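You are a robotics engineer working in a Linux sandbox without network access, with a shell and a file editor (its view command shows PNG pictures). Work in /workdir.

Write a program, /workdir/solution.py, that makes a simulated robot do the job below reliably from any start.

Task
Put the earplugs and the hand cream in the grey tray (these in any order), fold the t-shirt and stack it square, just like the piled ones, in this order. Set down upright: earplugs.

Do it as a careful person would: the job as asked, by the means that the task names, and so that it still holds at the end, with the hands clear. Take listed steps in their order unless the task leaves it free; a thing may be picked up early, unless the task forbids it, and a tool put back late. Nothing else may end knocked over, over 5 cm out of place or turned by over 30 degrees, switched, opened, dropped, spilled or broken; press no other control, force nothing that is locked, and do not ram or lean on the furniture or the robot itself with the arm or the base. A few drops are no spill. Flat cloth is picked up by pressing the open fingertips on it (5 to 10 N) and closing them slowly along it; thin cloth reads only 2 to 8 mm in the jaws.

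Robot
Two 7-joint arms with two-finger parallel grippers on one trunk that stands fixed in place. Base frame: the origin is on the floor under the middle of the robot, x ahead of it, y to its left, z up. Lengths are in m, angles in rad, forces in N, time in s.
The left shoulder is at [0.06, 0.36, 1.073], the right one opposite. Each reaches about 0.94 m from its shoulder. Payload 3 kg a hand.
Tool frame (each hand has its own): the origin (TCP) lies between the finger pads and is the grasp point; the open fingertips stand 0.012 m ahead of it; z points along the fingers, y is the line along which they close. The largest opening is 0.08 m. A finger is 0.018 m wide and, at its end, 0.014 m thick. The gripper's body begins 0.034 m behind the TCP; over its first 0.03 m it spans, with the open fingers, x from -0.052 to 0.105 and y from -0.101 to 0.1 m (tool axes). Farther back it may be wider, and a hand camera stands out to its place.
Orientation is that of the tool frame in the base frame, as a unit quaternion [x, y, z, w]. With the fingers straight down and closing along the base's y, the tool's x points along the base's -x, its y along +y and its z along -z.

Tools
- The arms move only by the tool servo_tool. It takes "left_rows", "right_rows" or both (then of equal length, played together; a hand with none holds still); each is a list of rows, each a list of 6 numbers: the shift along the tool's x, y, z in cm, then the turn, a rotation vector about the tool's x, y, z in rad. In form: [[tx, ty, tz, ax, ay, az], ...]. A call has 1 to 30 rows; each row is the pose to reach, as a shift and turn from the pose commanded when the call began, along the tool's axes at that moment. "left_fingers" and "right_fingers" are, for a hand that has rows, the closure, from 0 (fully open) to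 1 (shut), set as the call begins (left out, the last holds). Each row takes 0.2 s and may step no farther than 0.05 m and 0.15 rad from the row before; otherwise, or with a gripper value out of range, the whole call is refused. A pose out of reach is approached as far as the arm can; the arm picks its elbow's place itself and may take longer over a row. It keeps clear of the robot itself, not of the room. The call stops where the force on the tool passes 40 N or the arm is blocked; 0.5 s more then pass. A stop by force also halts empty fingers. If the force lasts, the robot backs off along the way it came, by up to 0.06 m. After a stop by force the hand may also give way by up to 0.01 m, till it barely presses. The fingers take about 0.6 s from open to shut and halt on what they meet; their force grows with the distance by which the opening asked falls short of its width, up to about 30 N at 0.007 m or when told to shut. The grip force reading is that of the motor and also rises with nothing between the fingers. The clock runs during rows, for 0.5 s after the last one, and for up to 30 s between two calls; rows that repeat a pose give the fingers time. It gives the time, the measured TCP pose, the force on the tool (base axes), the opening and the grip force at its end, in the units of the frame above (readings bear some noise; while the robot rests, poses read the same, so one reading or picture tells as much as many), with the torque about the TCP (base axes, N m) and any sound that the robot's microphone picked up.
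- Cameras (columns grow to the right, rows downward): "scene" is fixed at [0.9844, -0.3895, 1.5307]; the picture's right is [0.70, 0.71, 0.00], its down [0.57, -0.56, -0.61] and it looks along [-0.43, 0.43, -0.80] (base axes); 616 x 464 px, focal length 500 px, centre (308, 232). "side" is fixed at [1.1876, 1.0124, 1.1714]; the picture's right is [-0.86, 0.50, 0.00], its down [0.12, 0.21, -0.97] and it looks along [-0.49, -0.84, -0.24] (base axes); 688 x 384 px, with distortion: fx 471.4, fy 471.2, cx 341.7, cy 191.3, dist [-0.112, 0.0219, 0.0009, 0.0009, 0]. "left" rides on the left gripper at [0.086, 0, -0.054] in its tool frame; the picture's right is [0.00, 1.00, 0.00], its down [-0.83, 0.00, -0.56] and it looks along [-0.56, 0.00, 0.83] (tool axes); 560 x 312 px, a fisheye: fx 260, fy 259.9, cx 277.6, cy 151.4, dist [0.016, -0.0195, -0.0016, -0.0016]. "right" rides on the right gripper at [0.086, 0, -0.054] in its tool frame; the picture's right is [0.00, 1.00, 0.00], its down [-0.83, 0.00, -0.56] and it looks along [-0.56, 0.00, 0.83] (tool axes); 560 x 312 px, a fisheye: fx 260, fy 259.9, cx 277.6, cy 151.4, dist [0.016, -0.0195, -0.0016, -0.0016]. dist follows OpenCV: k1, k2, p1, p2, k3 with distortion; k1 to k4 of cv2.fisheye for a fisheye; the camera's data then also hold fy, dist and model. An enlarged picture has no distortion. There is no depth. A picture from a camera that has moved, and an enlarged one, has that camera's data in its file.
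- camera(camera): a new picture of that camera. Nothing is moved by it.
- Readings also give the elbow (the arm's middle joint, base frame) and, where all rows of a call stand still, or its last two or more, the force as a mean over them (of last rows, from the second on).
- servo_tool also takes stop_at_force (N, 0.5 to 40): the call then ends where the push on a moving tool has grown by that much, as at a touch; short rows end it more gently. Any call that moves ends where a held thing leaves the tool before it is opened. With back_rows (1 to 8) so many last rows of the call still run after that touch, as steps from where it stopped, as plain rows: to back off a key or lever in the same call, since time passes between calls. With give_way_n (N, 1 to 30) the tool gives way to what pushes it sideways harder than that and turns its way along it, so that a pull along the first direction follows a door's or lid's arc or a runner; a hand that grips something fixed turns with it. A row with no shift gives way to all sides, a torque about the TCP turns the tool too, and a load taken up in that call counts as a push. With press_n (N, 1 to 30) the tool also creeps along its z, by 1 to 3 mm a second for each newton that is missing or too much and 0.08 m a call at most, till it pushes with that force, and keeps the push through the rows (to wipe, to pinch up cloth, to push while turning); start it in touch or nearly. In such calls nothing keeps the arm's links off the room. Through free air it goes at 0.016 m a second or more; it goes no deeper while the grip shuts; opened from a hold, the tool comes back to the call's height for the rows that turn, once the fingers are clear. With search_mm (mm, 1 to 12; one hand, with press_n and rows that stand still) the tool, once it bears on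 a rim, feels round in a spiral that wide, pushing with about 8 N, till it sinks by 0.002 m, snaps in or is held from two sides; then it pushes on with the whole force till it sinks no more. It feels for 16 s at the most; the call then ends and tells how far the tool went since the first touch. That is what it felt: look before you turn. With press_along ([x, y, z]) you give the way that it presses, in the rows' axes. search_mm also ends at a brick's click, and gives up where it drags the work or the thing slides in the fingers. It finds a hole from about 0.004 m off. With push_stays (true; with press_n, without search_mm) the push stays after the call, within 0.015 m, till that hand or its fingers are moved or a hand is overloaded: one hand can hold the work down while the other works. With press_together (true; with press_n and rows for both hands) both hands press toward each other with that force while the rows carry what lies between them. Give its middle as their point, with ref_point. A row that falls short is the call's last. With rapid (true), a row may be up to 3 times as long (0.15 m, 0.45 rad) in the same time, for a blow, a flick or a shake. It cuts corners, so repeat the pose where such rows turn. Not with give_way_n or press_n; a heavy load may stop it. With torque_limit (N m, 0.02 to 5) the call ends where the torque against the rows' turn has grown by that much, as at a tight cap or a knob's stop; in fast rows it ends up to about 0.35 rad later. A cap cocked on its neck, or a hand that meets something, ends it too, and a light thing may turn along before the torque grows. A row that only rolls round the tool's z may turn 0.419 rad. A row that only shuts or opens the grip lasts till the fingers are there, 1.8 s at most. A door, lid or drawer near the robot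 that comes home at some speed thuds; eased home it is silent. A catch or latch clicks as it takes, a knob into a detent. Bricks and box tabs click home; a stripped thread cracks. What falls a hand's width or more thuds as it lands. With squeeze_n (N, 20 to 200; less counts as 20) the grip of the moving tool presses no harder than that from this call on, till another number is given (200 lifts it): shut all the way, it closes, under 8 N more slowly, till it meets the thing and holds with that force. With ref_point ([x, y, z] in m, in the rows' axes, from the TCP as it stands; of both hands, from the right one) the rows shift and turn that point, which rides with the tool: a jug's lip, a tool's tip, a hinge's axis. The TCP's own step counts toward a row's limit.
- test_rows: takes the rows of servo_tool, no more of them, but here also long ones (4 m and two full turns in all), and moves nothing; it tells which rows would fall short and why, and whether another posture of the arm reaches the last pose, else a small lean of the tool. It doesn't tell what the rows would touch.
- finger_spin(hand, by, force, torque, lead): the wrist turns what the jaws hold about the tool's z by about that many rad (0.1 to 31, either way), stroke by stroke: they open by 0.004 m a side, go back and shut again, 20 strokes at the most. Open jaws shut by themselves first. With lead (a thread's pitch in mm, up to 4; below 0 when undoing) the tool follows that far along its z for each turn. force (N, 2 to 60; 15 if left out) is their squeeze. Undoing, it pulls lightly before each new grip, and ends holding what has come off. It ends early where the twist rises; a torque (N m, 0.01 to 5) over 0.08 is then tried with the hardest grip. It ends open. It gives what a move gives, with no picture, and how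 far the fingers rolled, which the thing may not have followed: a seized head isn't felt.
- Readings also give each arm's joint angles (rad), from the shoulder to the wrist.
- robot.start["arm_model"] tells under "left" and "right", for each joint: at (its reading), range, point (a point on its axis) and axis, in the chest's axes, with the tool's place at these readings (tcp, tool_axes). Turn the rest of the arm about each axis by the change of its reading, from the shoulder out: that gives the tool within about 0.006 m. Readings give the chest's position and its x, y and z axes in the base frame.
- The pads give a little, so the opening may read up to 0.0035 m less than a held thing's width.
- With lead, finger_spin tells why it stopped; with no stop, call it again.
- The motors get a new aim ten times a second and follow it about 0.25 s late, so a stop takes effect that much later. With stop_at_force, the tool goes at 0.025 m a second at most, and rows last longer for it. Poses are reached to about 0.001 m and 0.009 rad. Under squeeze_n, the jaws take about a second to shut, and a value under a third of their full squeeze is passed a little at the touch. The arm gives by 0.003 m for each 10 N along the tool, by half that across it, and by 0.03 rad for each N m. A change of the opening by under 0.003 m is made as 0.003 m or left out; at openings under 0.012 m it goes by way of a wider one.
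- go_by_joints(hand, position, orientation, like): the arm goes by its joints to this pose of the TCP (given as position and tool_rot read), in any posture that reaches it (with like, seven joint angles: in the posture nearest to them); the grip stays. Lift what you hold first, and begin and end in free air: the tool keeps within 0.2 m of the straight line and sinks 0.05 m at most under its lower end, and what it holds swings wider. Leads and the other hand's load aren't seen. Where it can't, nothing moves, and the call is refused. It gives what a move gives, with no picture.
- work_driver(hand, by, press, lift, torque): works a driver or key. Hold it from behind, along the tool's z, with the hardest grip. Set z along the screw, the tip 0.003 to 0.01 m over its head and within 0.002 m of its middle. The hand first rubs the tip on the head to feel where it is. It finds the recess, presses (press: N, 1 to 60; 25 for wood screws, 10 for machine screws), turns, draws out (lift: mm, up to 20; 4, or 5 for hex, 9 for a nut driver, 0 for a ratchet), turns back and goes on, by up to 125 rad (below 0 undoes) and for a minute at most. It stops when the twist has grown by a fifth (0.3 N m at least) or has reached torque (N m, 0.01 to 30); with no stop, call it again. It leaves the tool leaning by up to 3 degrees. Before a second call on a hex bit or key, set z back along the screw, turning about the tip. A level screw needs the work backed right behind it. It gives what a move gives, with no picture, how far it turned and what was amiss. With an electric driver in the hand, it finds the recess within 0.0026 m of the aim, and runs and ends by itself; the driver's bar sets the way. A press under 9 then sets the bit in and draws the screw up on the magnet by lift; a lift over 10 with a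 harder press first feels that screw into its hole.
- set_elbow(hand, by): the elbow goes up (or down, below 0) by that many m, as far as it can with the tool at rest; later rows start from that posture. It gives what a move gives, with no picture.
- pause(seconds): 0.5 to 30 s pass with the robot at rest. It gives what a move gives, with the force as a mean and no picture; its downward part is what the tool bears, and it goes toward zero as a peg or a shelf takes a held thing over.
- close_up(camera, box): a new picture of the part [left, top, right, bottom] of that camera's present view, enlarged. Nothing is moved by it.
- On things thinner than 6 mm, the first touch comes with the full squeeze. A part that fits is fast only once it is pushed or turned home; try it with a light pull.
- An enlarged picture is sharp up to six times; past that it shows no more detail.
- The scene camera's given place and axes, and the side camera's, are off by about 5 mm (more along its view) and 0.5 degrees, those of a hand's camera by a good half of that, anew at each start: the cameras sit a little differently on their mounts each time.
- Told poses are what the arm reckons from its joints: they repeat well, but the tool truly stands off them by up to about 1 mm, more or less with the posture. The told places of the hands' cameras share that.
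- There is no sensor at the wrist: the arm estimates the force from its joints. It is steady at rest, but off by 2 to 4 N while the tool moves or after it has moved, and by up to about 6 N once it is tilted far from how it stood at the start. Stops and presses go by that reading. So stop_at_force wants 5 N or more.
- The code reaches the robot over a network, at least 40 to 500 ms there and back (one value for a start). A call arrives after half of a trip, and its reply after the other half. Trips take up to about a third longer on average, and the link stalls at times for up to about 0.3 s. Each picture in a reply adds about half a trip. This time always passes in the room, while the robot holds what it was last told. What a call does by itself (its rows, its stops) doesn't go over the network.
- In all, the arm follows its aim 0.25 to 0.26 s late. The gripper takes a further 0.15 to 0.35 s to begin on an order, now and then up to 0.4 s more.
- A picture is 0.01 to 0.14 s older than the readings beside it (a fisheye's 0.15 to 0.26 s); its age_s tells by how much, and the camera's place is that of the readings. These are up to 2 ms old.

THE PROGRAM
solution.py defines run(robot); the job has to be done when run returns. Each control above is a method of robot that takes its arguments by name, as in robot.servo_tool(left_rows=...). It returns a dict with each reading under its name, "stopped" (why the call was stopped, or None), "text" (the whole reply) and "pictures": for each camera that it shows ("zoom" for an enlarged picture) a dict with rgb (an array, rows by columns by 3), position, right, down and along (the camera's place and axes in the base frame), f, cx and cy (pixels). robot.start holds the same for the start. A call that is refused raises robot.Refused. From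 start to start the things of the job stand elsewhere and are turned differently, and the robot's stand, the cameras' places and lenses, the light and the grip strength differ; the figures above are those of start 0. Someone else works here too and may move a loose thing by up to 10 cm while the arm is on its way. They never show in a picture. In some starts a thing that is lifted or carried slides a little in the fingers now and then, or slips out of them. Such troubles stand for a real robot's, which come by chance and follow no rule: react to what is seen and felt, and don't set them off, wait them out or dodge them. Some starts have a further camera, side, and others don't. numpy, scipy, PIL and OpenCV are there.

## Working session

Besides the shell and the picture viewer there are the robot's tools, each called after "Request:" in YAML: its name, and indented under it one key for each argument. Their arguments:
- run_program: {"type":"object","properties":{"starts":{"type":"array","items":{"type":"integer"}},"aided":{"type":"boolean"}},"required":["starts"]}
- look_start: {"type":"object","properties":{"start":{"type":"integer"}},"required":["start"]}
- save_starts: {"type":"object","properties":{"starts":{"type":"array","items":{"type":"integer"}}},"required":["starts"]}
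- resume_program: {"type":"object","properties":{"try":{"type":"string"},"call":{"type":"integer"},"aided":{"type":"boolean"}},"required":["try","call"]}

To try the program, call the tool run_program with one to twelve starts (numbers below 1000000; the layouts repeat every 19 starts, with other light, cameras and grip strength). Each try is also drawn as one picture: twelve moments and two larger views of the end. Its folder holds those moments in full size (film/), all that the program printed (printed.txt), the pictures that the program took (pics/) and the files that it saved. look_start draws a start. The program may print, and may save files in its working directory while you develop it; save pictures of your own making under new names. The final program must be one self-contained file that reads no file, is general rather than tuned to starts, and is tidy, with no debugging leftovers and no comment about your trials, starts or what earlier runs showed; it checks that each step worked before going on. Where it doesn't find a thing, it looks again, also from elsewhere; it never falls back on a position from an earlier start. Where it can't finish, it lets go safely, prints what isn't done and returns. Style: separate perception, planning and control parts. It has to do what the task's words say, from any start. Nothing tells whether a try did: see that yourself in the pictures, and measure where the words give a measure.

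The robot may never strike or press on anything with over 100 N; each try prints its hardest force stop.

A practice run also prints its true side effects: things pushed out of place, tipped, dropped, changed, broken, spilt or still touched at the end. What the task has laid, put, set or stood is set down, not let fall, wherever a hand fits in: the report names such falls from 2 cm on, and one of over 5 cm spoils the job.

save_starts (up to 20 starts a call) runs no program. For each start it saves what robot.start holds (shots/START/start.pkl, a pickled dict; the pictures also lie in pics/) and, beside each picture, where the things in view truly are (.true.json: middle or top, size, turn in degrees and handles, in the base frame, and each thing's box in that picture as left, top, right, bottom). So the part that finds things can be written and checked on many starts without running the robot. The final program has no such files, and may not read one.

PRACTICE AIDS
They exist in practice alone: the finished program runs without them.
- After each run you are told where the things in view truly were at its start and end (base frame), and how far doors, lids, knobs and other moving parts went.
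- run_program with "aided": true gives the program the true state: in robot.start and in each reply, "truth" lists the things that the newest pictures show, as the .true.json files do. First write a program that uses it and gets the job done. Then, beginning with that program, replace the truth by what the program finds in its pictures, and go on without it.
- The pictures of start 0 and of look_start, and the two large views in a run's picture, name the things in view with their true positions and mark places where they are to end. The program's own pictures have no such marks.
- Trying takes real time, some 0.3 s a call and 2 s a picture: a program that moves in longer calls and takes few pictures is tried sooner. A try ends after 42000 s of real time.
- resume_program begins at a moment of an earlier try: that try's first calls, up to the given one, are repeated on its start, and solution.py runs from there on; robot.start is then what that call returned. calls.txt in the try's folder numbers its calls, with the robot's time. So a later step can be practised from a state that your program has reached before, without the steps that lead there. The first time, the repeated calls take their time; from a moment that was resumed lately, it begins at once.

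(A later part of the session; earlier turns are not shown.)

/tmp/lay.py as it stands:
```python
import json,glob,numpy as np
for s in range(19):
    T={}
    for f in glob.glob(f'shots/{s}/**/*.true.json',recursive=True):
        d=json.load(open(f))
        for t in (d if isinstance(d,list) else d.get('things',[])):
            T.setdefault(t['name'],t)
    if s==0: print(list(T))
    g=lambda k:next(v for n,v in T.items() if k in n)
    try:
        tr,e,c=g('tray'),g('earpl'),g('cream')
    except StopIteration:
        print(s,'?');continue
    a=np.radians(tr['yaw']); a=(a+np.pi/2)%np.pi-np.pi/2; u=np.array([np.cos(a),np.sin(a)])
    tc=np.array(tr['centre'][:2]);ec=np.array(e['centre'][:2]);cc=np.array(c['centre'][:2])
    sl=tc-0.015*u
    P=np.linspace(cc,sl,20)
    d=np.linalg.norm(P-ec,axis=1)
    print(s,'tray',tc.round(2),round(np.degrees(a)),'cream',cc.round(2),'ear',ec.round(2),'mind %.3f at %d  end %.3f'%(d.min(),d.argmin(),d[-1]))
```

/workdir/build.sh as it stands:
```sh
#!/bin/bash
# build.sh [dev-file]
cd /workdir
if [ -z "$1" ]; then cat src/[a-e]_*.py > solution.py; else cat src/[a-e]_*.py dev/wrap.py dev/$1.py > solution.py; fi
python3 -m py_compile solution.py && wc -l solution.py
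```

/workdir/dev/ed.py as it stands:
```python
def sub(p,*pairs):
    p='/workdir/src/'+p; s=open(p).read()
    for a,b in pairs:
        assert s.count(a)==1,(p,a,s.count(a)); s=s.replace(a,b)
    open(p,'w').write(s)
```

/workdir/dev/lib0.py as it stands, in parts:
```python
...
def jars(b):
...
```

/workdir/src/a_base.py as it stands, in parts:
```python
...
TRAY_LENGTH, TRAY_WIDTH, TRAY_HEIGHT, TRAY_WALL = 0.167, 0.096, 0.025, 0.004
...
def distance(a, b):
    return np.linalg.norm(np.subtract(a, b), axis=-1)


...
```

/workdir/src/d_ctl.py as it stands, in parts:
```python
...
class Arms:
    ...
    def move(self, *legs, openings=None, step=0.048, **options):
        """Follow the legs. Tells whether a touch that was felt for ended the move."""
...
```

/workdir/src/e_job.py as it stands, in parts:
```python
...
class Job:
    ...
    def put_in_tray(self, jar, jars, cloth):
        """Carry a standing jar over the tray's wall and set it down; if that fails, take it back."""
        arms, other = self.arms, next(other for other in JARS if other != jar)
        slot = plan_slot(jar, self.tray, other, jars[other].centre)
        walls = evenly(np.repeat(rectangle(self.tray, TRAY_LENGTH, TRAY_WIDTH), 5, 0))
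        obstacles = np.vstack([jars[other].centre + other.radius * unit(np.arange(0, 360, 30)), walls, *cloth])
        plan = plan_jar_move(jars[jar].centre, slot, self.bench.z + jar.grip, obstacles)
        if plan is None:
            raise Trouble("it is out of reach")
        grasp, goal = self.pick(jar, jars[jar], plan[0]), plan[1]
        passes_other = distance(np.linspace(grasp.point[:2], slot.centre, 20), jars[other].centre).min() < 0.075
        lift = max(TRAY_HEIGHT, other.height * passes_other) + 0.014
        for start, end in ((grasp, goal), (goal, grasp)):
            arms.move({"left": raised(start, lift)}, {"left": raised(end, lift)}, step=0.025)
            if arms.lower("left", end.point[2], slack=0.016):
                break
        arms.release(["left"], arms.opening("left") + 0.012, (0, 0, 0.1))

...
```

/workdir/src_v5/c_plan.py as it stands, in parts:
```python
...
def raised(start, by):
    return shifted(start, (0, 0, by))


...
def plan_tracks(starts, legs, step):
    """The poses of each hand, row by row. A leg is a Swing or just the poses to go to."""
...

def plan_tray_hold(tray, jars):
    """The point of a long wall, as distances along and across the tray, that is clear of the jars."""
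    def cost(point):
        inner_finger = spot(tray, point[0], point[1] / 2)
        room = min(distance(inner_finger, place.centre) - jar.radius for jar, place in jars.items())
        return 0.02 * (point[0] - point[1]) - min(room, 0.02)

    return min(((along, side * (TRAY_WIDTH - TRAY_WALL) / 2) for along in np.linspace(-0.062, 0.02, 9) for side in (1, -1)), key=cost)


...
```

```bash
cd /workdir && sed -i "s/T.setdefault(t\['name'\],t)/'centre' in t and T.setdefault(t['name'],t)/" /tmp/lay.py && python3 /tmp/lay.py
```

```text
['earplugs', 'hand cream', 'work t-shirt', 'grey tray']
0 tray [0.7  0.24] -80 cream [0.75 0.08] ear [ 0.65 -0.02] mind 0.142 at 0  end 0.280
1 tray [0.75 0.29] 69 cream [0.83 0.14] ear [0.7  0.13] mind 0.117 at 7  end 0.152
2 tray [0.72 0.23] 85 cream [ 0.62 -0.01] ear [0.73 0.13] mind 0.048 at 13  end 0.090
3 tray [0.8  0.19] 63 cream [0.71 0.01] ear [ 0.6  -0.05] mind 0.121 at 0  end 0.291
4 tray [0.68 0.34] -81 cream [0.79 0.21] ear [0.66 0.15] mind 0.130 at 3  end 0.205
5 tray [0.74 0.36] -64 cream [0.7  0.22] ear [0.62 0.19] mind 0.089 at 0  end 0.221
6 tray [0.71 0.19] 76 cream [0.69 0.  ] ear [ 0.63 -0.08] mind 0.096 at 0  end 0.260
7 tray [0.71 0.24] 88 cream [ 0.62 -0.01] ear [0.61 0.07] mind 0.041 at 6  end 0.181
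8 tray [0.76 0.24] 83 cream [0.63 0.04] ear [0.73 0.06] mind 0.064 at 6  end 0.169
9 ?
10 tray [0.75 0.18] 84 cream [0.76 0.05] ear [0.61 0.06] mind 0.150 at 4  end 0.177
11 tray [0.77 0.26] 87 cream [0.78 0.1 ] ear [0.61 0.09] mind 0.172 at 2  end 0.215
12 tray [0.66 0.23] -78 cream [0.68 0.07] ear [0.6  0.07] mind 0.080 at 1  end 0.181
13 tray [0.81 0.24] -72 cream [0.8 0.1] ear [0.59 0.1 ] mind 0.211 at 0  end 0.269
14 tray [0.78 0.22] 68 cream [0.69 0.07] ear [0.6  0.01] mind 0.108 at 0  end 0.261
15 tray [0.79 0.32] -79 cream [0.73 0.17] ear [0.6  0.18] mind 0.127 at 0  end 0.239
16 tray [0.76 0.27] -86 cream [0.68 0.08] ear [0.6  0.16] mind 0.101 at 4  end 0.200
17 tray [0.75 0.38] -68 cream [0.74 0.22] ear [0.64 0.22] mind 0.100 at 0  end 0.205
18 tray [0.77 0.18] 81 cream [ 0.62 -0.03] ear [0.61 0.08] mind 0.069 at 6  end 0.182
```

```bash
cd /workdir && cp -r src src_v6 && python3 - <<'E'
exec(open('/workdir/dev/ed.py').read())
sub('c_plan.py',('''def plan_tray_hold(''','''def plan_carry(start, end, other, other_centre):
    """The legs that carry a jar, no higher than the tray's wall and the other jar call for."""
    way = plan_tracks({"left": start}, [{"left": end}], 0.02)["left"]
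    hurdles = [other.height if distance(at.point[:2], other_centre) < 0.085 else TRAY_HEIGHT for at in way]
    return [{"left": raised(at, hurdle + 0.014)} for at, hurdle in zip(way, hurdles)]


def plan_tray_hold('''))
sub('e_job.py',('''        passes_other = distance(np.linspace(grasp.point[:2], slot.centre, 20), jars[other].centre).min() < 0.075
        lift = max(TRAY_HEIGHT, other.height * passes_other) + 0.014
''',''),
('''arms.move({"left": raised(start, lift)}, {"left": raised(end, lift)}, step=0.025)''','''arms.move(*plan_carry(start, end, other, jars[other].centre), step=0.025)'''))
E
./build.sh r_full
```

```text
1434 solution.py
```

Request:
run_program:
  starts: [150,151,152,153,154,155,156,157,158,159,160,161]
  aided: true

```text
start 150: the program ran to its end; ended at 340 s after 169 calls; force stops 0; side effects: none; picture: runs/052_start150/film.png
truly, at the start (base frame, m): earplugs middle [0.635, 0.217, 0.763], turned -117.0 degrees; grey tray top [0.752, 0.375, 0.744], turned -68.0 degrees; hand cream middle [0.735, 0.216, 0.755], turned 11.0 degrees; work t-shirt middle [0.79, -0.141, 0.757], its own corners (two of the hem, then the upper outer ends) [[0.758, -0.288, 0.742], [0.78, -0.282, 0.741], [0.596, -0.081, 0.741], [0.687, -0.174, 0.746]], the middle of its top edge [0.854, 0.112, 0.746], 32% lying open; grey tray middle [0.752, 0.375, 0.752], turned -68.0 degrees
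truly, at the end (base frame, m): earplugs middle [0.789, 0.381, 0.767], turned -110.0 degrees; grey tray top [0.749, 0.369, 0.744], turned -68.0 degrees; hand cream middle [0.729, 0.358, 0.759], turned 2.0 degrees; work t-shirt middle [0.771, -0.537, 0.792], its own corners (two of the hem, then the upper outer ends) [[0.868, -0.537, 0.783], [0.894, -0.589, 0.784], [0.845, -0.499, 0.793], [0.815, -0.592, 0.78]], the middle of its top edge [0.958, -0.561, 0.781], 28% lying open; grey tray middle [0.749, 0.369, 0.752], turned -68.0 degrees; folded work t-shirt middle [0.797, -0.54, 0.769], turned -98.0 degrees; folded work t-shirt middle [0.801, -0.55, 0.749], turned -101.0 degrees

start 151: the program ran to its end; ended at 389 s after 184 calls; force stops 0; side effects: none; picture: runs/052_start151/film.png
truly, at the start (base frame, m): earplugs middle [0.61, 0.075, 0.763], turned -83.0 degrees; grey tray top [0.771, 0.18, 0.744], turned -99.0 degrees; hand cream middle [0.618, -0.027, 0.755], turned 0.0 degrees; work t-shirt middle [0.79, -0.291, 0.757], its own corners (two of the hem, then the upper outer ends) [[0.758, -0.438, 0.742], [0.78, -0.432, 0.741], [0.596, -0.231, 0.741], [0.687, -0.324, 0.746]], the middle of its top edge [0.854, -0.038, 0.746], 32% lying open; grey tray middle [0.771, 0.18, 0.752], turned -99.0 degrees
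truly, at the end (base frame, m): earplugs middle [0.811, 0.173, 0.767], turned -78.0 degrees; grey tray top [0.77, 0.176, 0.744], turned -99.0 degrees; hand cream middle [0.751, 0.177, 0.759], turned 3.0 degrees; work t-shirt middle [0.758, -0.721, 0.792], its own corners (two of the hem, then the upper outer ends) [[0.871, -0.718, 0.781], [0.89, -0.806, 0.781], [0.831, -0.683, 0.789], [0.82, -0.772, 0.78]], the middle of its top edge [0.942, -0.733, 0.781], 28% lying open; grey tray middle [0.77, 0.176, 0.752], turned -99.0 degrees; folded work t-shirt middle [0.768, -0.715, 0.769], turned -94.0 degrees; folded work t-shirt middle [0.775, -0.728, 0.749], turned -98.0 degrees

start 152: the program ran to its end; ended at 446 s after 194 calls; force stops 0; side effects: none; picture: runs/052_start152/film.png
truly, at the start (base frame, m): earplugs middle [0.654, -0.022, 0.763], turned -98.0 degrees; grey tray top [0.703, 0.239, 0.744], turned -80.0 degrees; hand cream middle [0.748, 0.084, 0.755], turned -23.0 degrees; work t-shirt middle [0.79, -0.241, 0.757], its own corners (two of the hem, then the upper outer ends) [[0.758, -0.388, 0.742], [0.78, -0.382, 0.741], [0.596, -0.181, 0.741], [0.687, -0.274, 0.746]], the middle of its top edge [0.854, 0.012, 0.746], 32% lying open; grey tray middle [0.703, 0.239, 0.752], turned -80.0 degrees
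truly, at the end (base frame, m): earplugs middle [0.74, 0.243, 0.767], turned -44.0 degrees; grey tray top [0.7, 0.236, 0.744], turned -80.0 degrees; hand cream middle [0.677, 0.232, 0.759], turned -27.0 degrees; work t-shirt middle [0.746, -0.66, 0.795], its own corners (two of the hem, then the upper outer ends) [[0.855, -0.661, 0.781], [0.899, -0.732, 0.795], [0.801, -0.637, 0.807], [0.772, -0.691, 0.783]], the middle of its top edge [0.9, -0.645, 0.784], 25% lying open; grey tray middle [0.7, 0.236, 0.752], turned -80.0 degrees; folded work t-shirt middle [0.774, -0.654, 0.769], turned -86.0 degrees; folded work t-shirt middle [0.78, -0.658, 0.749], turned -90.0 degrees

start 153: the program ran to its end; ended at 364 s after 174 calls; force stops 0; side effects: none; picture: runs/052_start153/film.png
truly, at the start (base frame, m): earplugs middle [0.695, 0.133, 0.763], turned 73.0 degrees; grey tray top [0.749, 0.291, 0.744], turned -111.0 degrees; hand cream middle [0.826, 0.143, 0.755], turned -92.0 degrees; work t-shirt middle [0.79, -0.191, 0.757], its own corners (two of the hem, then the upper outer ends) [[0.758, -0.338, 0.742], [0.78, -0.332, 0.741], [0.596, -0.131, 0.741], [0.687, -0.224, 0.746]], the middle of its top edge [0.854, 0.062, 0.746], 32% lying open; grey tray middle [0.749, 0.291, 0.752], turned -111.0 degrees
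truly, at the end (base frame, m): earplugs middle [0.782, 0.266, 0.767], turned 66.0 degrees; grey tray top [0.746, 0.285, 0.744], turned -112.0 degrees; hand cream middle [0.725, 0.285, 0.759], turned -129.0 degrees; work t-shirt middle [0.798, -0.572, 0.794], its own corners (two of the hem, then the upper outer ends) [[0.791, -0.651, 0.781], [0.701, -0.489, 0.799], [0.902, -0.526, 0.797], [0.876, -0.627, 0.785]], the middle of its top edge [1.013, -0.588, 0.781], 29% lying open; grey tray middle [0.746, 0.285, 0.752], turned -112.0 degrees; folded work t-shirt middle [0.852, -0.585, 0.769], turned -91.0 degrees
Not done: the t-shirt is on the pile, but it does not lie square.

start 154: the program ran to its end; ended at 393 s after 174 calls; force stops 0; side effects: none; picture: runs/052_start154/film.png
truly, at the start (base frame, m): earplugs middle [0.732, 0.127, 0.763], turned -65.0 degrees; grey tray top [0.722, 0.231, 0.744], turned -95.0 degrees; hand cream middle [0.617, -0.009, 0.755], turned -104.0 degrees; work t-shirt middle [0.79, -0.241, 0.757], its own corners (two of the hem, then the upper outer ends) [[0.758, -0.388, 0.742], [0.78, -0.382, 0.741], [0.596, -0.181, 0.741], [0.687, -0.274, 0.746]], the middle of its top edge [0.854, 0.012, 0.746], 32% lying open; grey tray middle [0.722, 0.231, 0.752], turned -95.0 degrees
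truly, at the end (base frame, m): earplugs middle [0.762, 0.22, 0.767], turned 5.0 degrees; grey tray top [0.721, 0.226, 0.744], turned -96.0 degrees; hand cream middle [0.699, 0.226, 0.759], turned -109.0 degrees; work t-shirt middle [0.78, -0.65, 0.794], its own corners (two of the hem, then the upper outer ends) [[0.885, -0.667, 0.789], [0.884, -0.683, 0.793], [0.847, -0.591, 0.789], [0.83, -0.699, 0.786]], the middle of its top edge [0.941, -0.653, 0.781], 25% lying open; grey tray middle [0.721, 0.226, 0.752], turned -96.0 degrees; folded work t-shirt middle [0.798, -0.649, 0.769], turned -91.0 degrees; folded work t-shirt middle [0.804, -0.659, 0.749], turned -93.0 degrees

start 155: the program ran to its end; ended at 400 s after 181 calls; force stops 0; side effects: none; picture: runs/052_start155/film.png
truly, at the start (base frame, m): earplugs middle [0.603, -0.047, 0.763], turned -114.0 degrees; grey tray top [0.799, 0.187, 0.744], turned -117.0 degrees; hand cream middle [0.71, 0.01, 0.755], turned 18.0 degrees; work t-shirt middle [0.79, -0.291, 0.757], its own corners (two of the hem, then the upper outer ends) [[0.758, -0.438, 0.742], [0.78, -0.432, 0.741], [0.596, -0.231, 0.741], [0.687, -0.324, 0.746]], the middle of its top edge [0.854, -0.038, 0.746], 32% lying open; grey tray middle [0.799, 0.187, 0.752], turned -117.0 degrees
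truly, at the end (base frame, m): earplugs middle [0.831, 0.161, 0.767], turned -109.0 degrees; grey tray top [0.797, 0.182, 0.744], turned -116.0 degrees; hand cream middle [0.777, 0.185, 0.759], turned -23.0 degrees; work t-shirt middle [0.798, -0.72, 0.792], its own corners (two of the hem, then the upper outer ends) [[0.931, -0.652, 0.784], [0.92, -0.717, 0.789], [0.85, -0.66, 0.788], [0.84, -0.774, 0.78]], the middle of its top edge [0.976, -0.698, 0.781], 28% lying open; grey tray middle [0.797, 0.182, 0.752], turned -116.0 degrees; folded work t-shirt middle [0.827, -0.709, 0.769], turned -85.0 degrees

start 156: the program ran to its end; ended at 440 s after 201 calls; force stops 0; side effects: none; picture: runs/052_start156/film.png
truly, at the start (base frame, m): earplugs middle [0.665, 0.151, 0.763], turned -108.0 degrees; grey tray top [0.677, 0.342, 0.744], turned -81.0 degrees; hand cream middle [0.786, 0.206, 0.755], turned -165.0 degrees; work t-shirt middle [0.79, -0.141, 0.757], its own corners (two of the hem, then the upper outer ends) [[0.758, -0.288, 0.742], [0.78, -0.282, 0.741], [0.596, -0.081, 0.741], [0.687, -0.174, 0.746]], the middle of its top edge [0.854, 0.112, 0.746], 32% lying open; grey tray middle [0.677, 0.342, 0.752], turned -81.0 degrees
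truly, at the end (base frame, m): earplugs middle [0.718, 0.344, 0.767], turned -99.0 degrees; grey tray top [0.674, 0.339, 0.744], turned -81.0 degrees; hand cream middle [0.656, 0.335, 0.759], turned -174.0 degrees; work t-shirt middle [0.808, -0.583, 0.794], its own corners (two of the hem, then the upper outer ends) [[0.876, -0.634, 0.788], [0.915, -0.644, 0.792], [0.881, -0.525, 0.787], [0.868, -0.627, 0.783]], the middle of its top edge [1.0, -0.579, 0.781], 29% lying open; grey tray middle [0.674, 0.339, 0.752], turned -81.0 degrees; folded work t-shirt middle [0.833, -0.583, 0.769], turned -88.0 degrees
An attempt to move the hand cream failed: it is no longer where it was.

start 157: the program ran to its end; ended at 367 s after 179 calls; force stops 0; side effects: none; picture: runs/052_start157/film.png
truly, at the start (base frame, m): earplugs middle [0.615, 0.191, 0.763], turned -97.0 degrees; grey tray top [0.741, 0.364, 0.744], turned -64.0 degrees; hand cream middle [0.7, 0.216, 0.755], turned -97.0 degrees; work t-shirt middle [0.79, -0.141, 0.757], its own corners (two of the hem, then the upper outer ends) [[0.758, -0.288, 0.742], [0.78, -0.282, 0.741], [0.596, -0.081, 0.741], [0.687, -0.174, 0.746]], the middle of its top edge [0.854, 0.112, 0.746], 32% lying open; grey tray middle [0.741, 0.364, 0.752], turned -64.0 degrees
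truly, at the end (base frame, m): earplugs middle [0.78, 0.382, 0.767], turned -99.0 degrees; grey tray top [0.743, 0.362, 0.744], turned -63.0 degrees; hand cream middle [0.727, 0.354, 0.759], turned -130.0 degrees; work t-shirt middle [0.762, -0.578, 0.793], its own corners (two of the hem, then the upper outer ends) [[0.856, -0.609, 0.781], [0.882, -0.629, 0.781], [0.821, -0.579, 0.805], [0.778, -0.654, 0.78]], the middle of its top edge [0.948, -0.597, 0.781], 27% lying open; grey tray middle [0.743, 0.362, 0.752], turned -63.0 degrees; folded work t-shirt middle [0.807, -0.582, 0.769], turned -104.0 degrees; folded work t-shirt middle [0.809, -0.585, 0.749], turned -106.0 degrees
Not done: the t-shirt is on the pile, but it does not lie square.

start 158: the program ran to its end; ended at 454 s after 189 calls; force stops 0; side effects: none; picture: runs/052_start158/film.png
truly, at the start (base frame, m): earplugs middle [0.629, -0.076, 0.763], turned 23.0 degrees; grey tray top [0.709, 0.187, 0.744], turned -104.0 degrees; hand cream middle [0.687, 0.001, 0.755], turned 177.0 degrees; work t-shirt middle [0.79, -0.291, 0.757], its own corners (two of the hem, then the upper outer ends) [[0.758, -0.438, 0.742], [0.78, -0.432, 0.741], [0.596, -0.231, 0.741], [0.687, -0.324, 0.746]], the middle of its top edge [0.854, -0.038, 0.746], 32% lying open; grey tray middle [0.709, 0.187, 0.752], turned -104.0 degrees
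truly, at the end (base frame, m): earplugs middle [0.744, 0.17, 0.767], turned 24.0 degrees; grey tray top [0.707, 0.181, 0.744], turned -104.0 degrees; hand cream middle [0.688, 0.182, 0.759], turned 149.0 degrees; work t-shirt middle [0.796, -0.719, 0.791], its own corners (two of the hem, then the upper outer ends) [[0.872, -0.739, 0.785], [0.942, -0.777, 0.784], [0.865, -0.656, 0.793], [0.848, -0.777, 0.78]], the middle of its top edge [0.987, -0.709, 0.781], 28% lying open; grey tray middle [0.707, 0.181, 0.752], turned -104.0 degrees; folded work t-shirt middle [0.815, -0.719, 0.769], turned -88.0 degrees; folded work t-shirt middle [0.822, -0.726, 0.749], turned -91.0 degrees

start 159: the program ran to its end; ended at 394 s after 176 calls; force stops 0; side effects: none; picture: runs/052_start159/film.png
truly, at the start (base frame, m): earplugs middle [0.607, 0.073, 0.763], turned 159.0 degrees; grey tray top [0.708, 0.238, 0.744], turned -92.0 degrees; hand cream middle [0.619, -0.01, 0.755], turned -116.0 degrees; work t-shirt middle [0.79, -0.241, 0.757], its own corners (two of the hem, then the upper outer ends) [[0.758, -0.388, 0.742], [0.78, -0.382, 0.741], [0.596, -0.181, 0.741], [0.687, -0.274, 0.746]], the middle of its top edge [0.854, 0.012, 0.746], 32% lying open; grey tray middle [0.708, 0.238, 0.752], turned -92.0 degrees
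truly, at the end (base frame, m): earplugs middle [0.752, 0.24, 0.767], turned 157.0 degrees; grey tray top [0.709, 0.234, 0.744], turned -91.0 degrees; hand cream middle [0.693, 0.232, 0.759], turned -133.0 degrees; work t-shirt middle [0.789, -0.674, 0.791], its own corners (two of the hem, then the upper outer ends) [[0.891, -0.624, 0.781], [0.919, -0.671, 0.783], [0.837, -0.622, 0.796], [0.842, -0.704, 0.784]], the middle of its top edge [0.969, -0.613, 0.781], 30% lying open; grey tray middle [0.709, 0.234, 0.752], turned -91.0 degrees; folded work t-shirt middle [0.8, -0.663, 0.769], turned -77.0 degrees; folded work t-shirt middle [0.807, -0.661, 0.749], turned -81.0 degrees

start 160: the program ran to its end; ended at 394 s after 178 calls; force stops 0; side effects: none; picture: runs/052_start160/film.png
truly, at the start (base frame, m): earplugs middle [0.728, 0.065, 0.763], turned 14.0 degrees; grey tray top [0.764, 0.245, 0.744], turned -97.0 degrees; hand cream middle [0.634, 0.041, 0.755], turned 178.0 degrees; work t-shirt middle [0.79, -0.241, 0.757], its own corners (two of the hem, then the upper outer ends) [[0.758, -0.388, 0.742], [0.78, -0.382, 0.741], [0.596, -0.181, 0.741], [0.687, -0.274, 0.746]], the middle of its top edge [0.854, 0.012, 0.746], 32% lying open; grey tray middle [0.764, 0.245, 0.752], turned -97.0 degrees
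truly, at the end (base frame, m): earplugs middle [0.804, 0.234, 0.767], turned 50.0 degrees; grey tray top [0.762, 0.241, 0.744], turned -97.0 degrees; hand cream middle [0.743, 0.243, 0.759], turned -159.0 degrees; work t-shirt middle [0.791, -0.692, 0.791], its own corners (two of the hem, then the upper outer ends) [[0.895, -0.699, 0.781], [0.938, -0.755, 0.781], [0.858, -0.635, 0.793], [0.847, -0.741, 0.784]], the middle of its top edge [0.979, -0.689, 0.781], 28% lying open; grey tray middle [0.762, 0.241, 0.752], turned -97.0 degrees; folded work t-shirt middle [0.813, -0.687, 0.769], turned -89.0 degrees; folded work t-shirt middle [0.82, -0.692, 0.749], turned -91.0 degrees

start 161: the program ran to its end; ended at 354 s after 177 calls; force stops 0; side effects: none; picture: runs/052_start161/film.png
truly, at the start (base frame, m): earplugs middle [0.639, -0.041, 0.763], turned 42.0 degrees; grey tray top [0.81, 0.223, 0.744], turned -118.0 degrees; hand cream middle [0.771, 0.092, 0.755], turned -168.0 degrees; work t-shirt middle [0.79, -0.291, 0.757], its own corners (two of the hem, then the upper outer ends) [[0.758, -0.438, 0.742], [0.78, -0.432, 0.741], [0.596, -0.231, 0.741], [0.687, -0.324, 0.746]], the middle of its top edge [0.854, -0.038, 0.746], 32% lying open; grey tray middle [0.81, 0.223, 0.752], turned -118.0 degrees
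truly, at the end (base frame, m): earplugs middle [0.824, 0.198, 0.767], turned 44.0 degrees; grey tray top [0.797, 0.22, 0.744], turned -118.0 degrees; hand cream middle [0.775, 0.226, 0.759], turned -167.0 degrees; work t-shirt middle [0.797, -0.725, 0.793], its own corners (two of the hem, then the upper outer ends) [[0.869, -0.751, 0.783], [0.909, -0.753, 0.787], [0.865, -0.678, 0.795], [0.838, -0.775, 0.78]], the middle of its top edge [0.989, -0.704, 0.781], 28% lying open; grey tray middle [0.797, 0.22, 0.752], turned -118.0 degrees; folded work t-shirt middle [0.824, -0.718, 0.769], turned -87.0 degrees; folded work t-shirt middle [0.829, -0.723, 0.749], turned -90.0 degrees
```

```bash
cd /workdir; python3 dev/cor.py 052; grep -h "# square" runs/052_start*/log.txt; python3 dev/pv.py 052 150,151,152,153,154,155,156,157,158,159,160,161 "lies_square,0.80" 0; cat dev/cor.py
```

```text
150 LT  14.1, 14.7 RT  16.0, -8.2 LB -18.8, 12.9 RB -17.5,-12.5 neck 16.2,+0.2 h 4.6 | hem 0.59 w 45 p-n 17.3 | 
151 LT  16.2, 14.1 RT  14.6,-13.9 LB -15.8, 11.6 RB -16.7,-13.2 neck 17.5,-0.6 h 5.0 | hem 0.582 w 48 p-n 18.0 | 
152 LT  10.8, 10.7 RT  14.2,-12.6 LB -17.9,  9.6 RB -17.4,-13.5 neck 12.6,+0.0 h 5.6 | hem 0.613,0.546 w 42 p-n 12.5 | 
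153 LT  18.6,  7.7 RT  12.6,-13.2 LB -21.7, 12.8 RB -17.2,-14.3 neck 16.1,-0.0 h 5.1 | hem 0.598 w 45 p-n 13.1 | 
154 LT  15.6, 13.7 RT  13.2,-10.1 LB -15.4, 10.0 RB -17.9,-13.0 neck 14.3,-0.2 h 6.7 | hem 0.574 w 48 p-n 16.9 | 
155 LT  13.0, 12.8 RT  14.7,-14.5 LB -18.1, 11.9 RB -18.7,-13.6 neck 14.9,-0.2 h 4.4 | hem 0.522,0.564 w 44 p-n 16.7 | 
156 LT  15.7, 13.9 RT  14.4,-13.1 LB -19.9,  9.7 RB -16.7,-13.8 neck 16.7,-0.2 h 4.5 | hem 0.602,0.592 w 46 p-n 15.0 | 
157 LT  12.4, 14.0 RT  14.7, -8.9 LB -19.8,  9.7 RB -18.4,-13.5 neck 14.0,+2.0 h 4.7 | hem 0.518,0.582 w 45 p-n 18.2 | 
158 LT  15.9, 13.9 RT  15.3,-12.5 LB -19.5, 11.7 RB -16.1,-13.7 neck 17.2,+0.4 h 4.1 | hem 0.602,0.592 w 48 p-n 16.5 | 
159 LT  14.7, 14.9 RT  17.3,-13.5 LB -17.7, 11.3 RB -17.2,-14.3 neck 17.6,+1.1 h 4.4 | hem 0.576 w 47 p-n 16.7 | 
160 LT  14.3, 13.6 RT  14.8,-13.9 LB -18.1, 11.2 RB -17.4,-14.2 neck 16.6,-0.5 h 4.6 | hem 0.584 w 47 p-n 13.8 | 
161 LT  15.3, 12.6 RT  16.0,-10.6 LB -18.2,  9.9 RB -17.8,-13.8 neck 16.6,+0.5 h 5.7 | hem 0.592 w 45 p-n 16.9 | 
av LT  14.7, 13.0 RT  14.8,-12.1 LB -18.4, 11.0 RB -17.4,-13.6 neck 15.9,+0.2 h 4.9
sd LT   1.9,  1.9 RT   1.2,  2.0 LB   1.7,  1.2 RB   0.7,  0.5 neck  1.5,+0.7 h 0.7
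   # square 0.0173 (np.float64(-0.004494200194753413), np.float64(-0.005939391217265965)) 6.7374
   # square 0.0231 (np.float64(-0.0037324459528353484), np.float64(0.0020728585048088474)) 4.076
   # square 0.0146 (np.float64(-0.0037234112991010723), np.float64(0.011742707831124853)) 0.6105
   # square 0.0383 (np.float64(-0.007665791277512476), np.float64(-0.004026183878890772)) 4.5319
   # square 0.0206 (np.float64(-0.003572312065626558), np.float64(0.0012291059558052092)) 4.7438
   # square 0.0165 (np.float64(-0.015904946351944053), np.float64(-0.0026373890838977997)) 7.2381
   # square 0.0233 (np.float64(-0.00038738557459950905), np.float64(0.0022239593394644906)) 4.558
   # square 0.021 (np.float64(-0.026308922866849205), np.float64(0.00732002904961401)) 10.743
   # square 0.0236 (np.float64(-0.003945846782653447), np.float64(0.005105785739711394)) 5.9192
   # square 0.0318 (np.float64(0.002159589702522732), np.float64(-0.00494605025175675)) 6.8771
   # square 0.0196 (np.float64(-0.013470956937559975), np.float64(-0.00034579179784498796)) 3.8091
   # square 0.0243 (np.float64(-0.00776960272603188), np.float64(-0.0028646889086616683)) 9.6498
#!/usr/bin/env python3
# cor.py RUN : true corners (pile frame, cm) after laying, plus the halved state
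import sys,re,glob,numpy as np
for run in sys.argv[1:]:
  A=[]
  for d in sorted(glob.glob(f'/workdir/runs/{run}_start*'),key=lambda d:int(d.split('start')[-1])):
    T=open(d+'/log.txt').read(); L=T.split('\n'); seen=None; row=None
    for i,l in enumerate(L):
        m=re.match(r'      T hem (\S+) (\S+) cuff (\S+) (\S+) neck (\S+) top (\S+) C (.*)',l)
        if m and eval(m[5])[1]<-0.3 and 0.79<float(m[6])<0.87 and eval(m[5])[2]>0.775:
            for k in L[max(0,i-4):i+5]:
                p=re.match(r'      T folded work t-shirt (\S+) (\S+)',k)
                if p and eval(p[1])[2]>0.76: seen=(np.array(eval(p[1]))[:2],np.radians(float(p[2])+90))
            if not seen: continue
            c,a=seen; R=np.array([[np.cos(a),np.sin(a)],[-np.sin(a),np.cos(a)]]); f=lambda t:R@(np.array(eval(t))[:2]-c)*100
            C=np.array([f(t) for t in m[7].split()]); C=[C[np.argmax(C@w)] for w in ([1,1],[1,-1],[-1,1],[-1,-1])]
            row=np.r_[np.ravel(C),f(m[5]),100*(float(m[6])-0.779)]
    if row is None: continue
    h=re.search(r'STATE fold_in_half.*?T hem (\S+) (\S+) cuff \S+ \S+ neck (\S+)',T,re.S); lg=re.search(r'# half .*?Place\(centre=array\(\[.*?Place\(centre=array\(\[([^,]*),',T)
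    v=re.search(r'# variant (.*)',T); A.append(row)
    fm=lambda r:'LT %5.1f,%5.1f RT %5.1f,%5.1f LB %5.1f,%5.1f RB %5.1f,%5.1f neck %4.1f,%+.1f h %.1f'%tuple(r)
    print(d.split('start')[-1],fm(row),'| hem',','.join(re.findall(r'# hem (0\.\d{1,3})',T)),'w %.0f'%(100*(eval(h[2])[1]-eval(h[1])[1])),'p-n %.1f'%(100*(float(lg[1])-eval(h[3])[0])),'|',v[1] if v else '')
  print('av',fm(np.mean(A,0))); print('sd',fm(np.std(A,0)))
```

View /workdir/v/o.png

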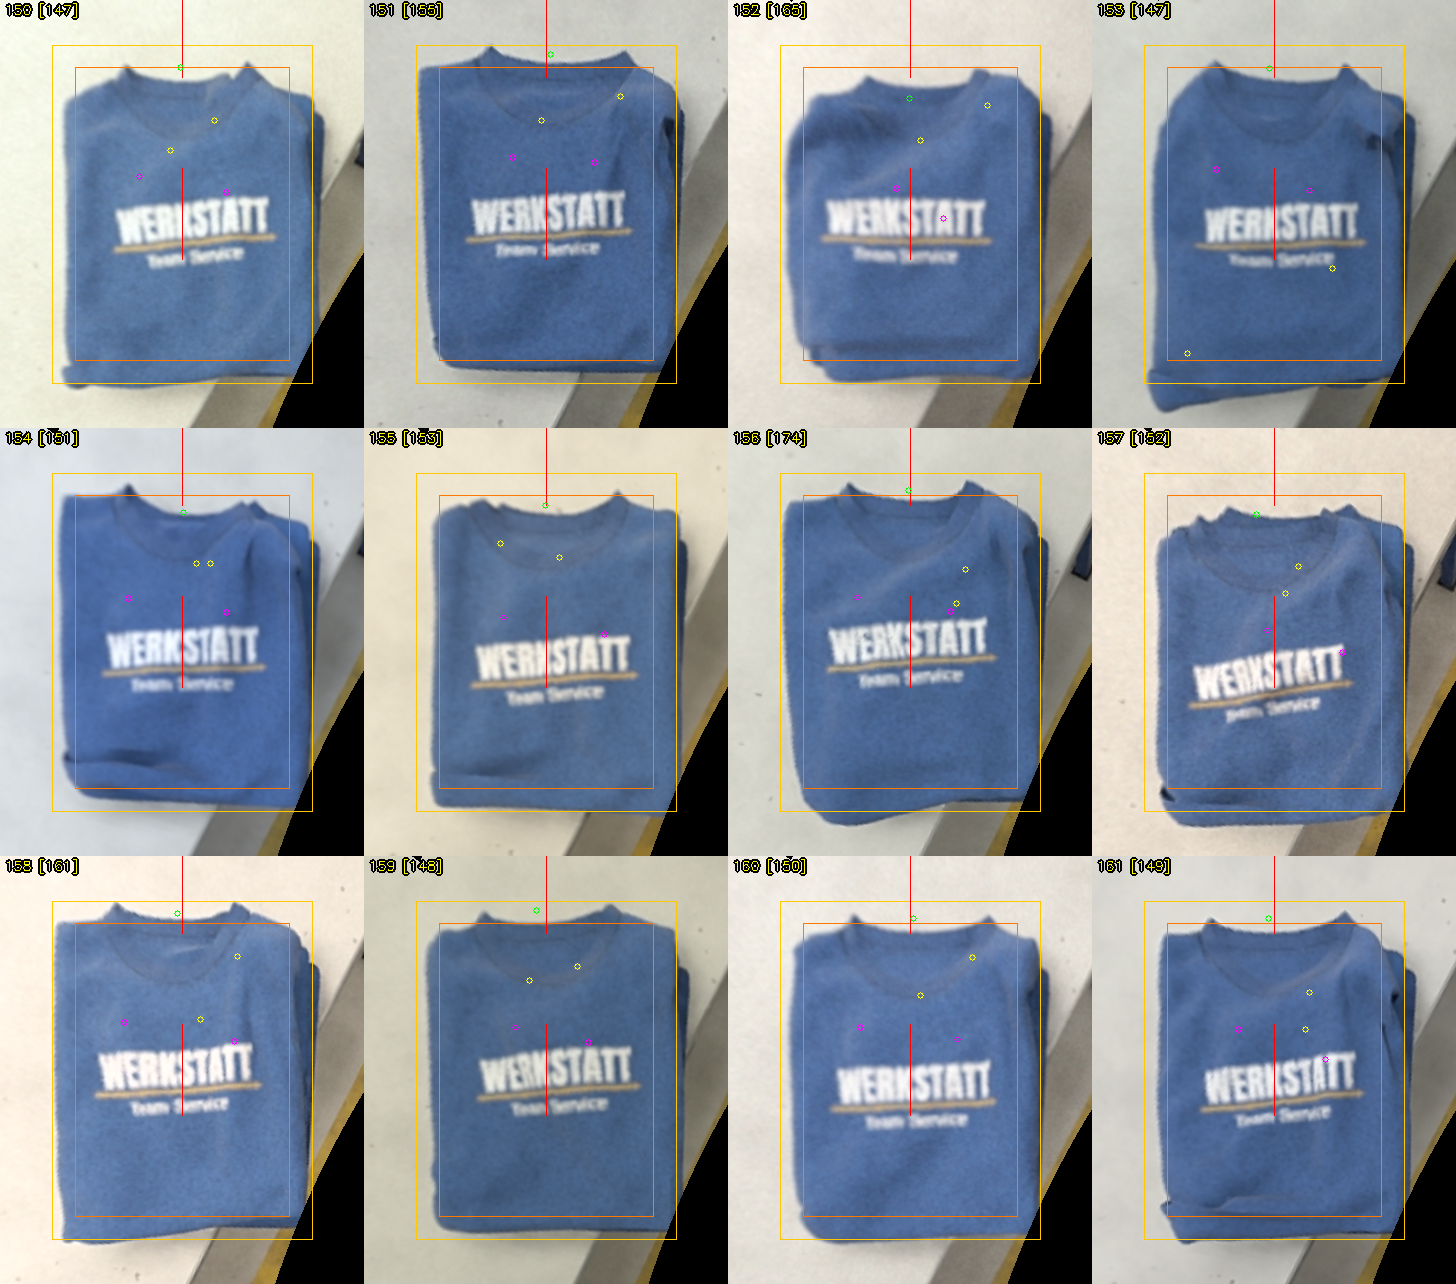

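```bash
cd /workdir && python3 dev/cor.py 049; diff <(grep -v "^ *$" runs/049_start96/solution.py) <(grep -v "^ *$" runs/052_start150/solution.py) | grep -E "over_pile|crease|unpinch"; python3 dev/pv.py 049 96,97,98,99,140,141,142,143,144,145,148 "lies_square,0.80" 0; cp v/o.png v/p049.png;  X=0.48,0.96 Y=-0.28,0.36 R=0.0016 C=4 G=1.3 python3 dev/views.py 052 150,151,152,153,154,155,156,157,158,159,160,161 see_half
```

```text
96 LT  13.1, 11.5 RT  13.1,-14.5 LB -17.0, 11.8 RB -17.1,-13.6 neck 14.4,+0.6 h 4.7 | hem 0.606,0.562 w 43 p-n 14.9 | (0.06, 0.013)
97 LT  13.9, 14.6 RT  14.8,-12.5 LB -19.1, 12.2 RB -17.3,-14.3 neck 16.2,+2.4 h 4.4 | hem 0.596 w 47 p-n 13.8 | (0.05, 0.022)
98 LT  14.2, 13.7 RT  14.7,-16.0 LB -15.9, 12.2 RB -17.1,-12.5 neck 15.7,-0.0 h 5.3 | hem 0.592 w 48 p-n 15.6 | (0.07, 0.032)
99 LT  13.4, 12.7 RT  14.1,-13.8 LB -18.9, 10.9 RB -18.1,-13.8 neck 15.6,+1.9 h 4.3 | hem 0.579 w 48 p-n 18.1 | (0.06, 0.013)
140 LT  14.7, 12.3 RT  13.2,-14.2 LB -17.3, 11.5 RB -17.6,-13.9 neck 16.2,+1.3 h 5.1 | hem 0.59 w 48 p-n 17.4 | (0.07, 0.032)
141 LT  14.3, 14.2 RT  14.9,-14.6 LB -18.3, 11.7 RB -16.6,-14.7 neck 16.9,-0.1 h 5.2 | hem 0.592 w 48 p-n 16.5 | (0.06, 0.013)
142 LT  15.1, 13.1 RT  14.5,-16.7 LB -17.6, 12.4 RB -17.4,-13.9 neck 16.7,-2.1 h 4.0 | hem 0.578 w 43 p-n 17.2 | (0.05, 0.022)
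143 LT  14.2, 13.8 RT  13.8,-14.7 LB -17.6, 10.6 RB -16.9,-13.8 neck 15.5,+1.3 h 4.5 | hem 0.592 w 48 p-n 18.3 | (0.07, 0.032)
144 LT  14.4, 13.1 RT  13.1,-14.2 LB -19.6, 12.3 RB -16.9,-13.6 neck 15.4,+0.3 h 4.2 | hem 0.596 w 45 p-n 12.5 | (0.06, 0.013)
145 LT  14.5, 13.0 RT  15.3,-15.6 LB -17.1, 11.5 RB -17.5,-14.3 neck 15.7,-0.5 h 4.2 | hem 0.522,0.566 w 45 p-n 16.8 | (0.05, 0.022)
148 LT  14.7, 12.7 RT  13.8,-13.6 LB -19.0, 12.2 RB -17.3,-14.6 neck 16.0,+1.0 h 4.2 | hem 0.582 w 48 p-n 18.8 | (0.05, 0.022)
av LT  14.2, 13.1 RT  14.1,-14.6 LB -17.9, 11.8 RB -17.2,-13.9 neck 15.9,+0.6 h 4.6
sd LT   0.6,  0.8 RT   0.7,  1.1 LB   1.1,  0.6 RB   0.4,  0.6 neck  0.7,+1.2 h 0.4
<         self.arms.unpinch(HANDS, 0.05, (-0.022, 0, 0))
>         self.arms.unpinch(HANDS, 0.055, (-0.023, 0, 0))
<         nears = spot(collar, HEM_SETBACK + np.array([0.048, 0.04, 0.032, 0.024]), crease + 0.014)
>         nears = spot(collar, HEM_SETBACK + np.array([0.048, 0.04, 0.032, 0.024]), crease + 0.003)
<         arms.move(Swing(12, "soft", over_pile(20, (0.288, 0.279), (0.283, 0.268))))
<         arms.move(Swing(12, "soft", over_pile(0, (0.011, 0.04), (0.027, 0.04))))
>         arms.move(Swing(12, "soft", over_pile(20, (0.288, 0.276), (0.283, 0.264))))
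>         arms.move(Swing(12, "soft", over_pile(0, (0.014, 0.04), (0.032, 0.04))))
<     inner = Arms.unpinch
<     Arms.unpinch = run
```

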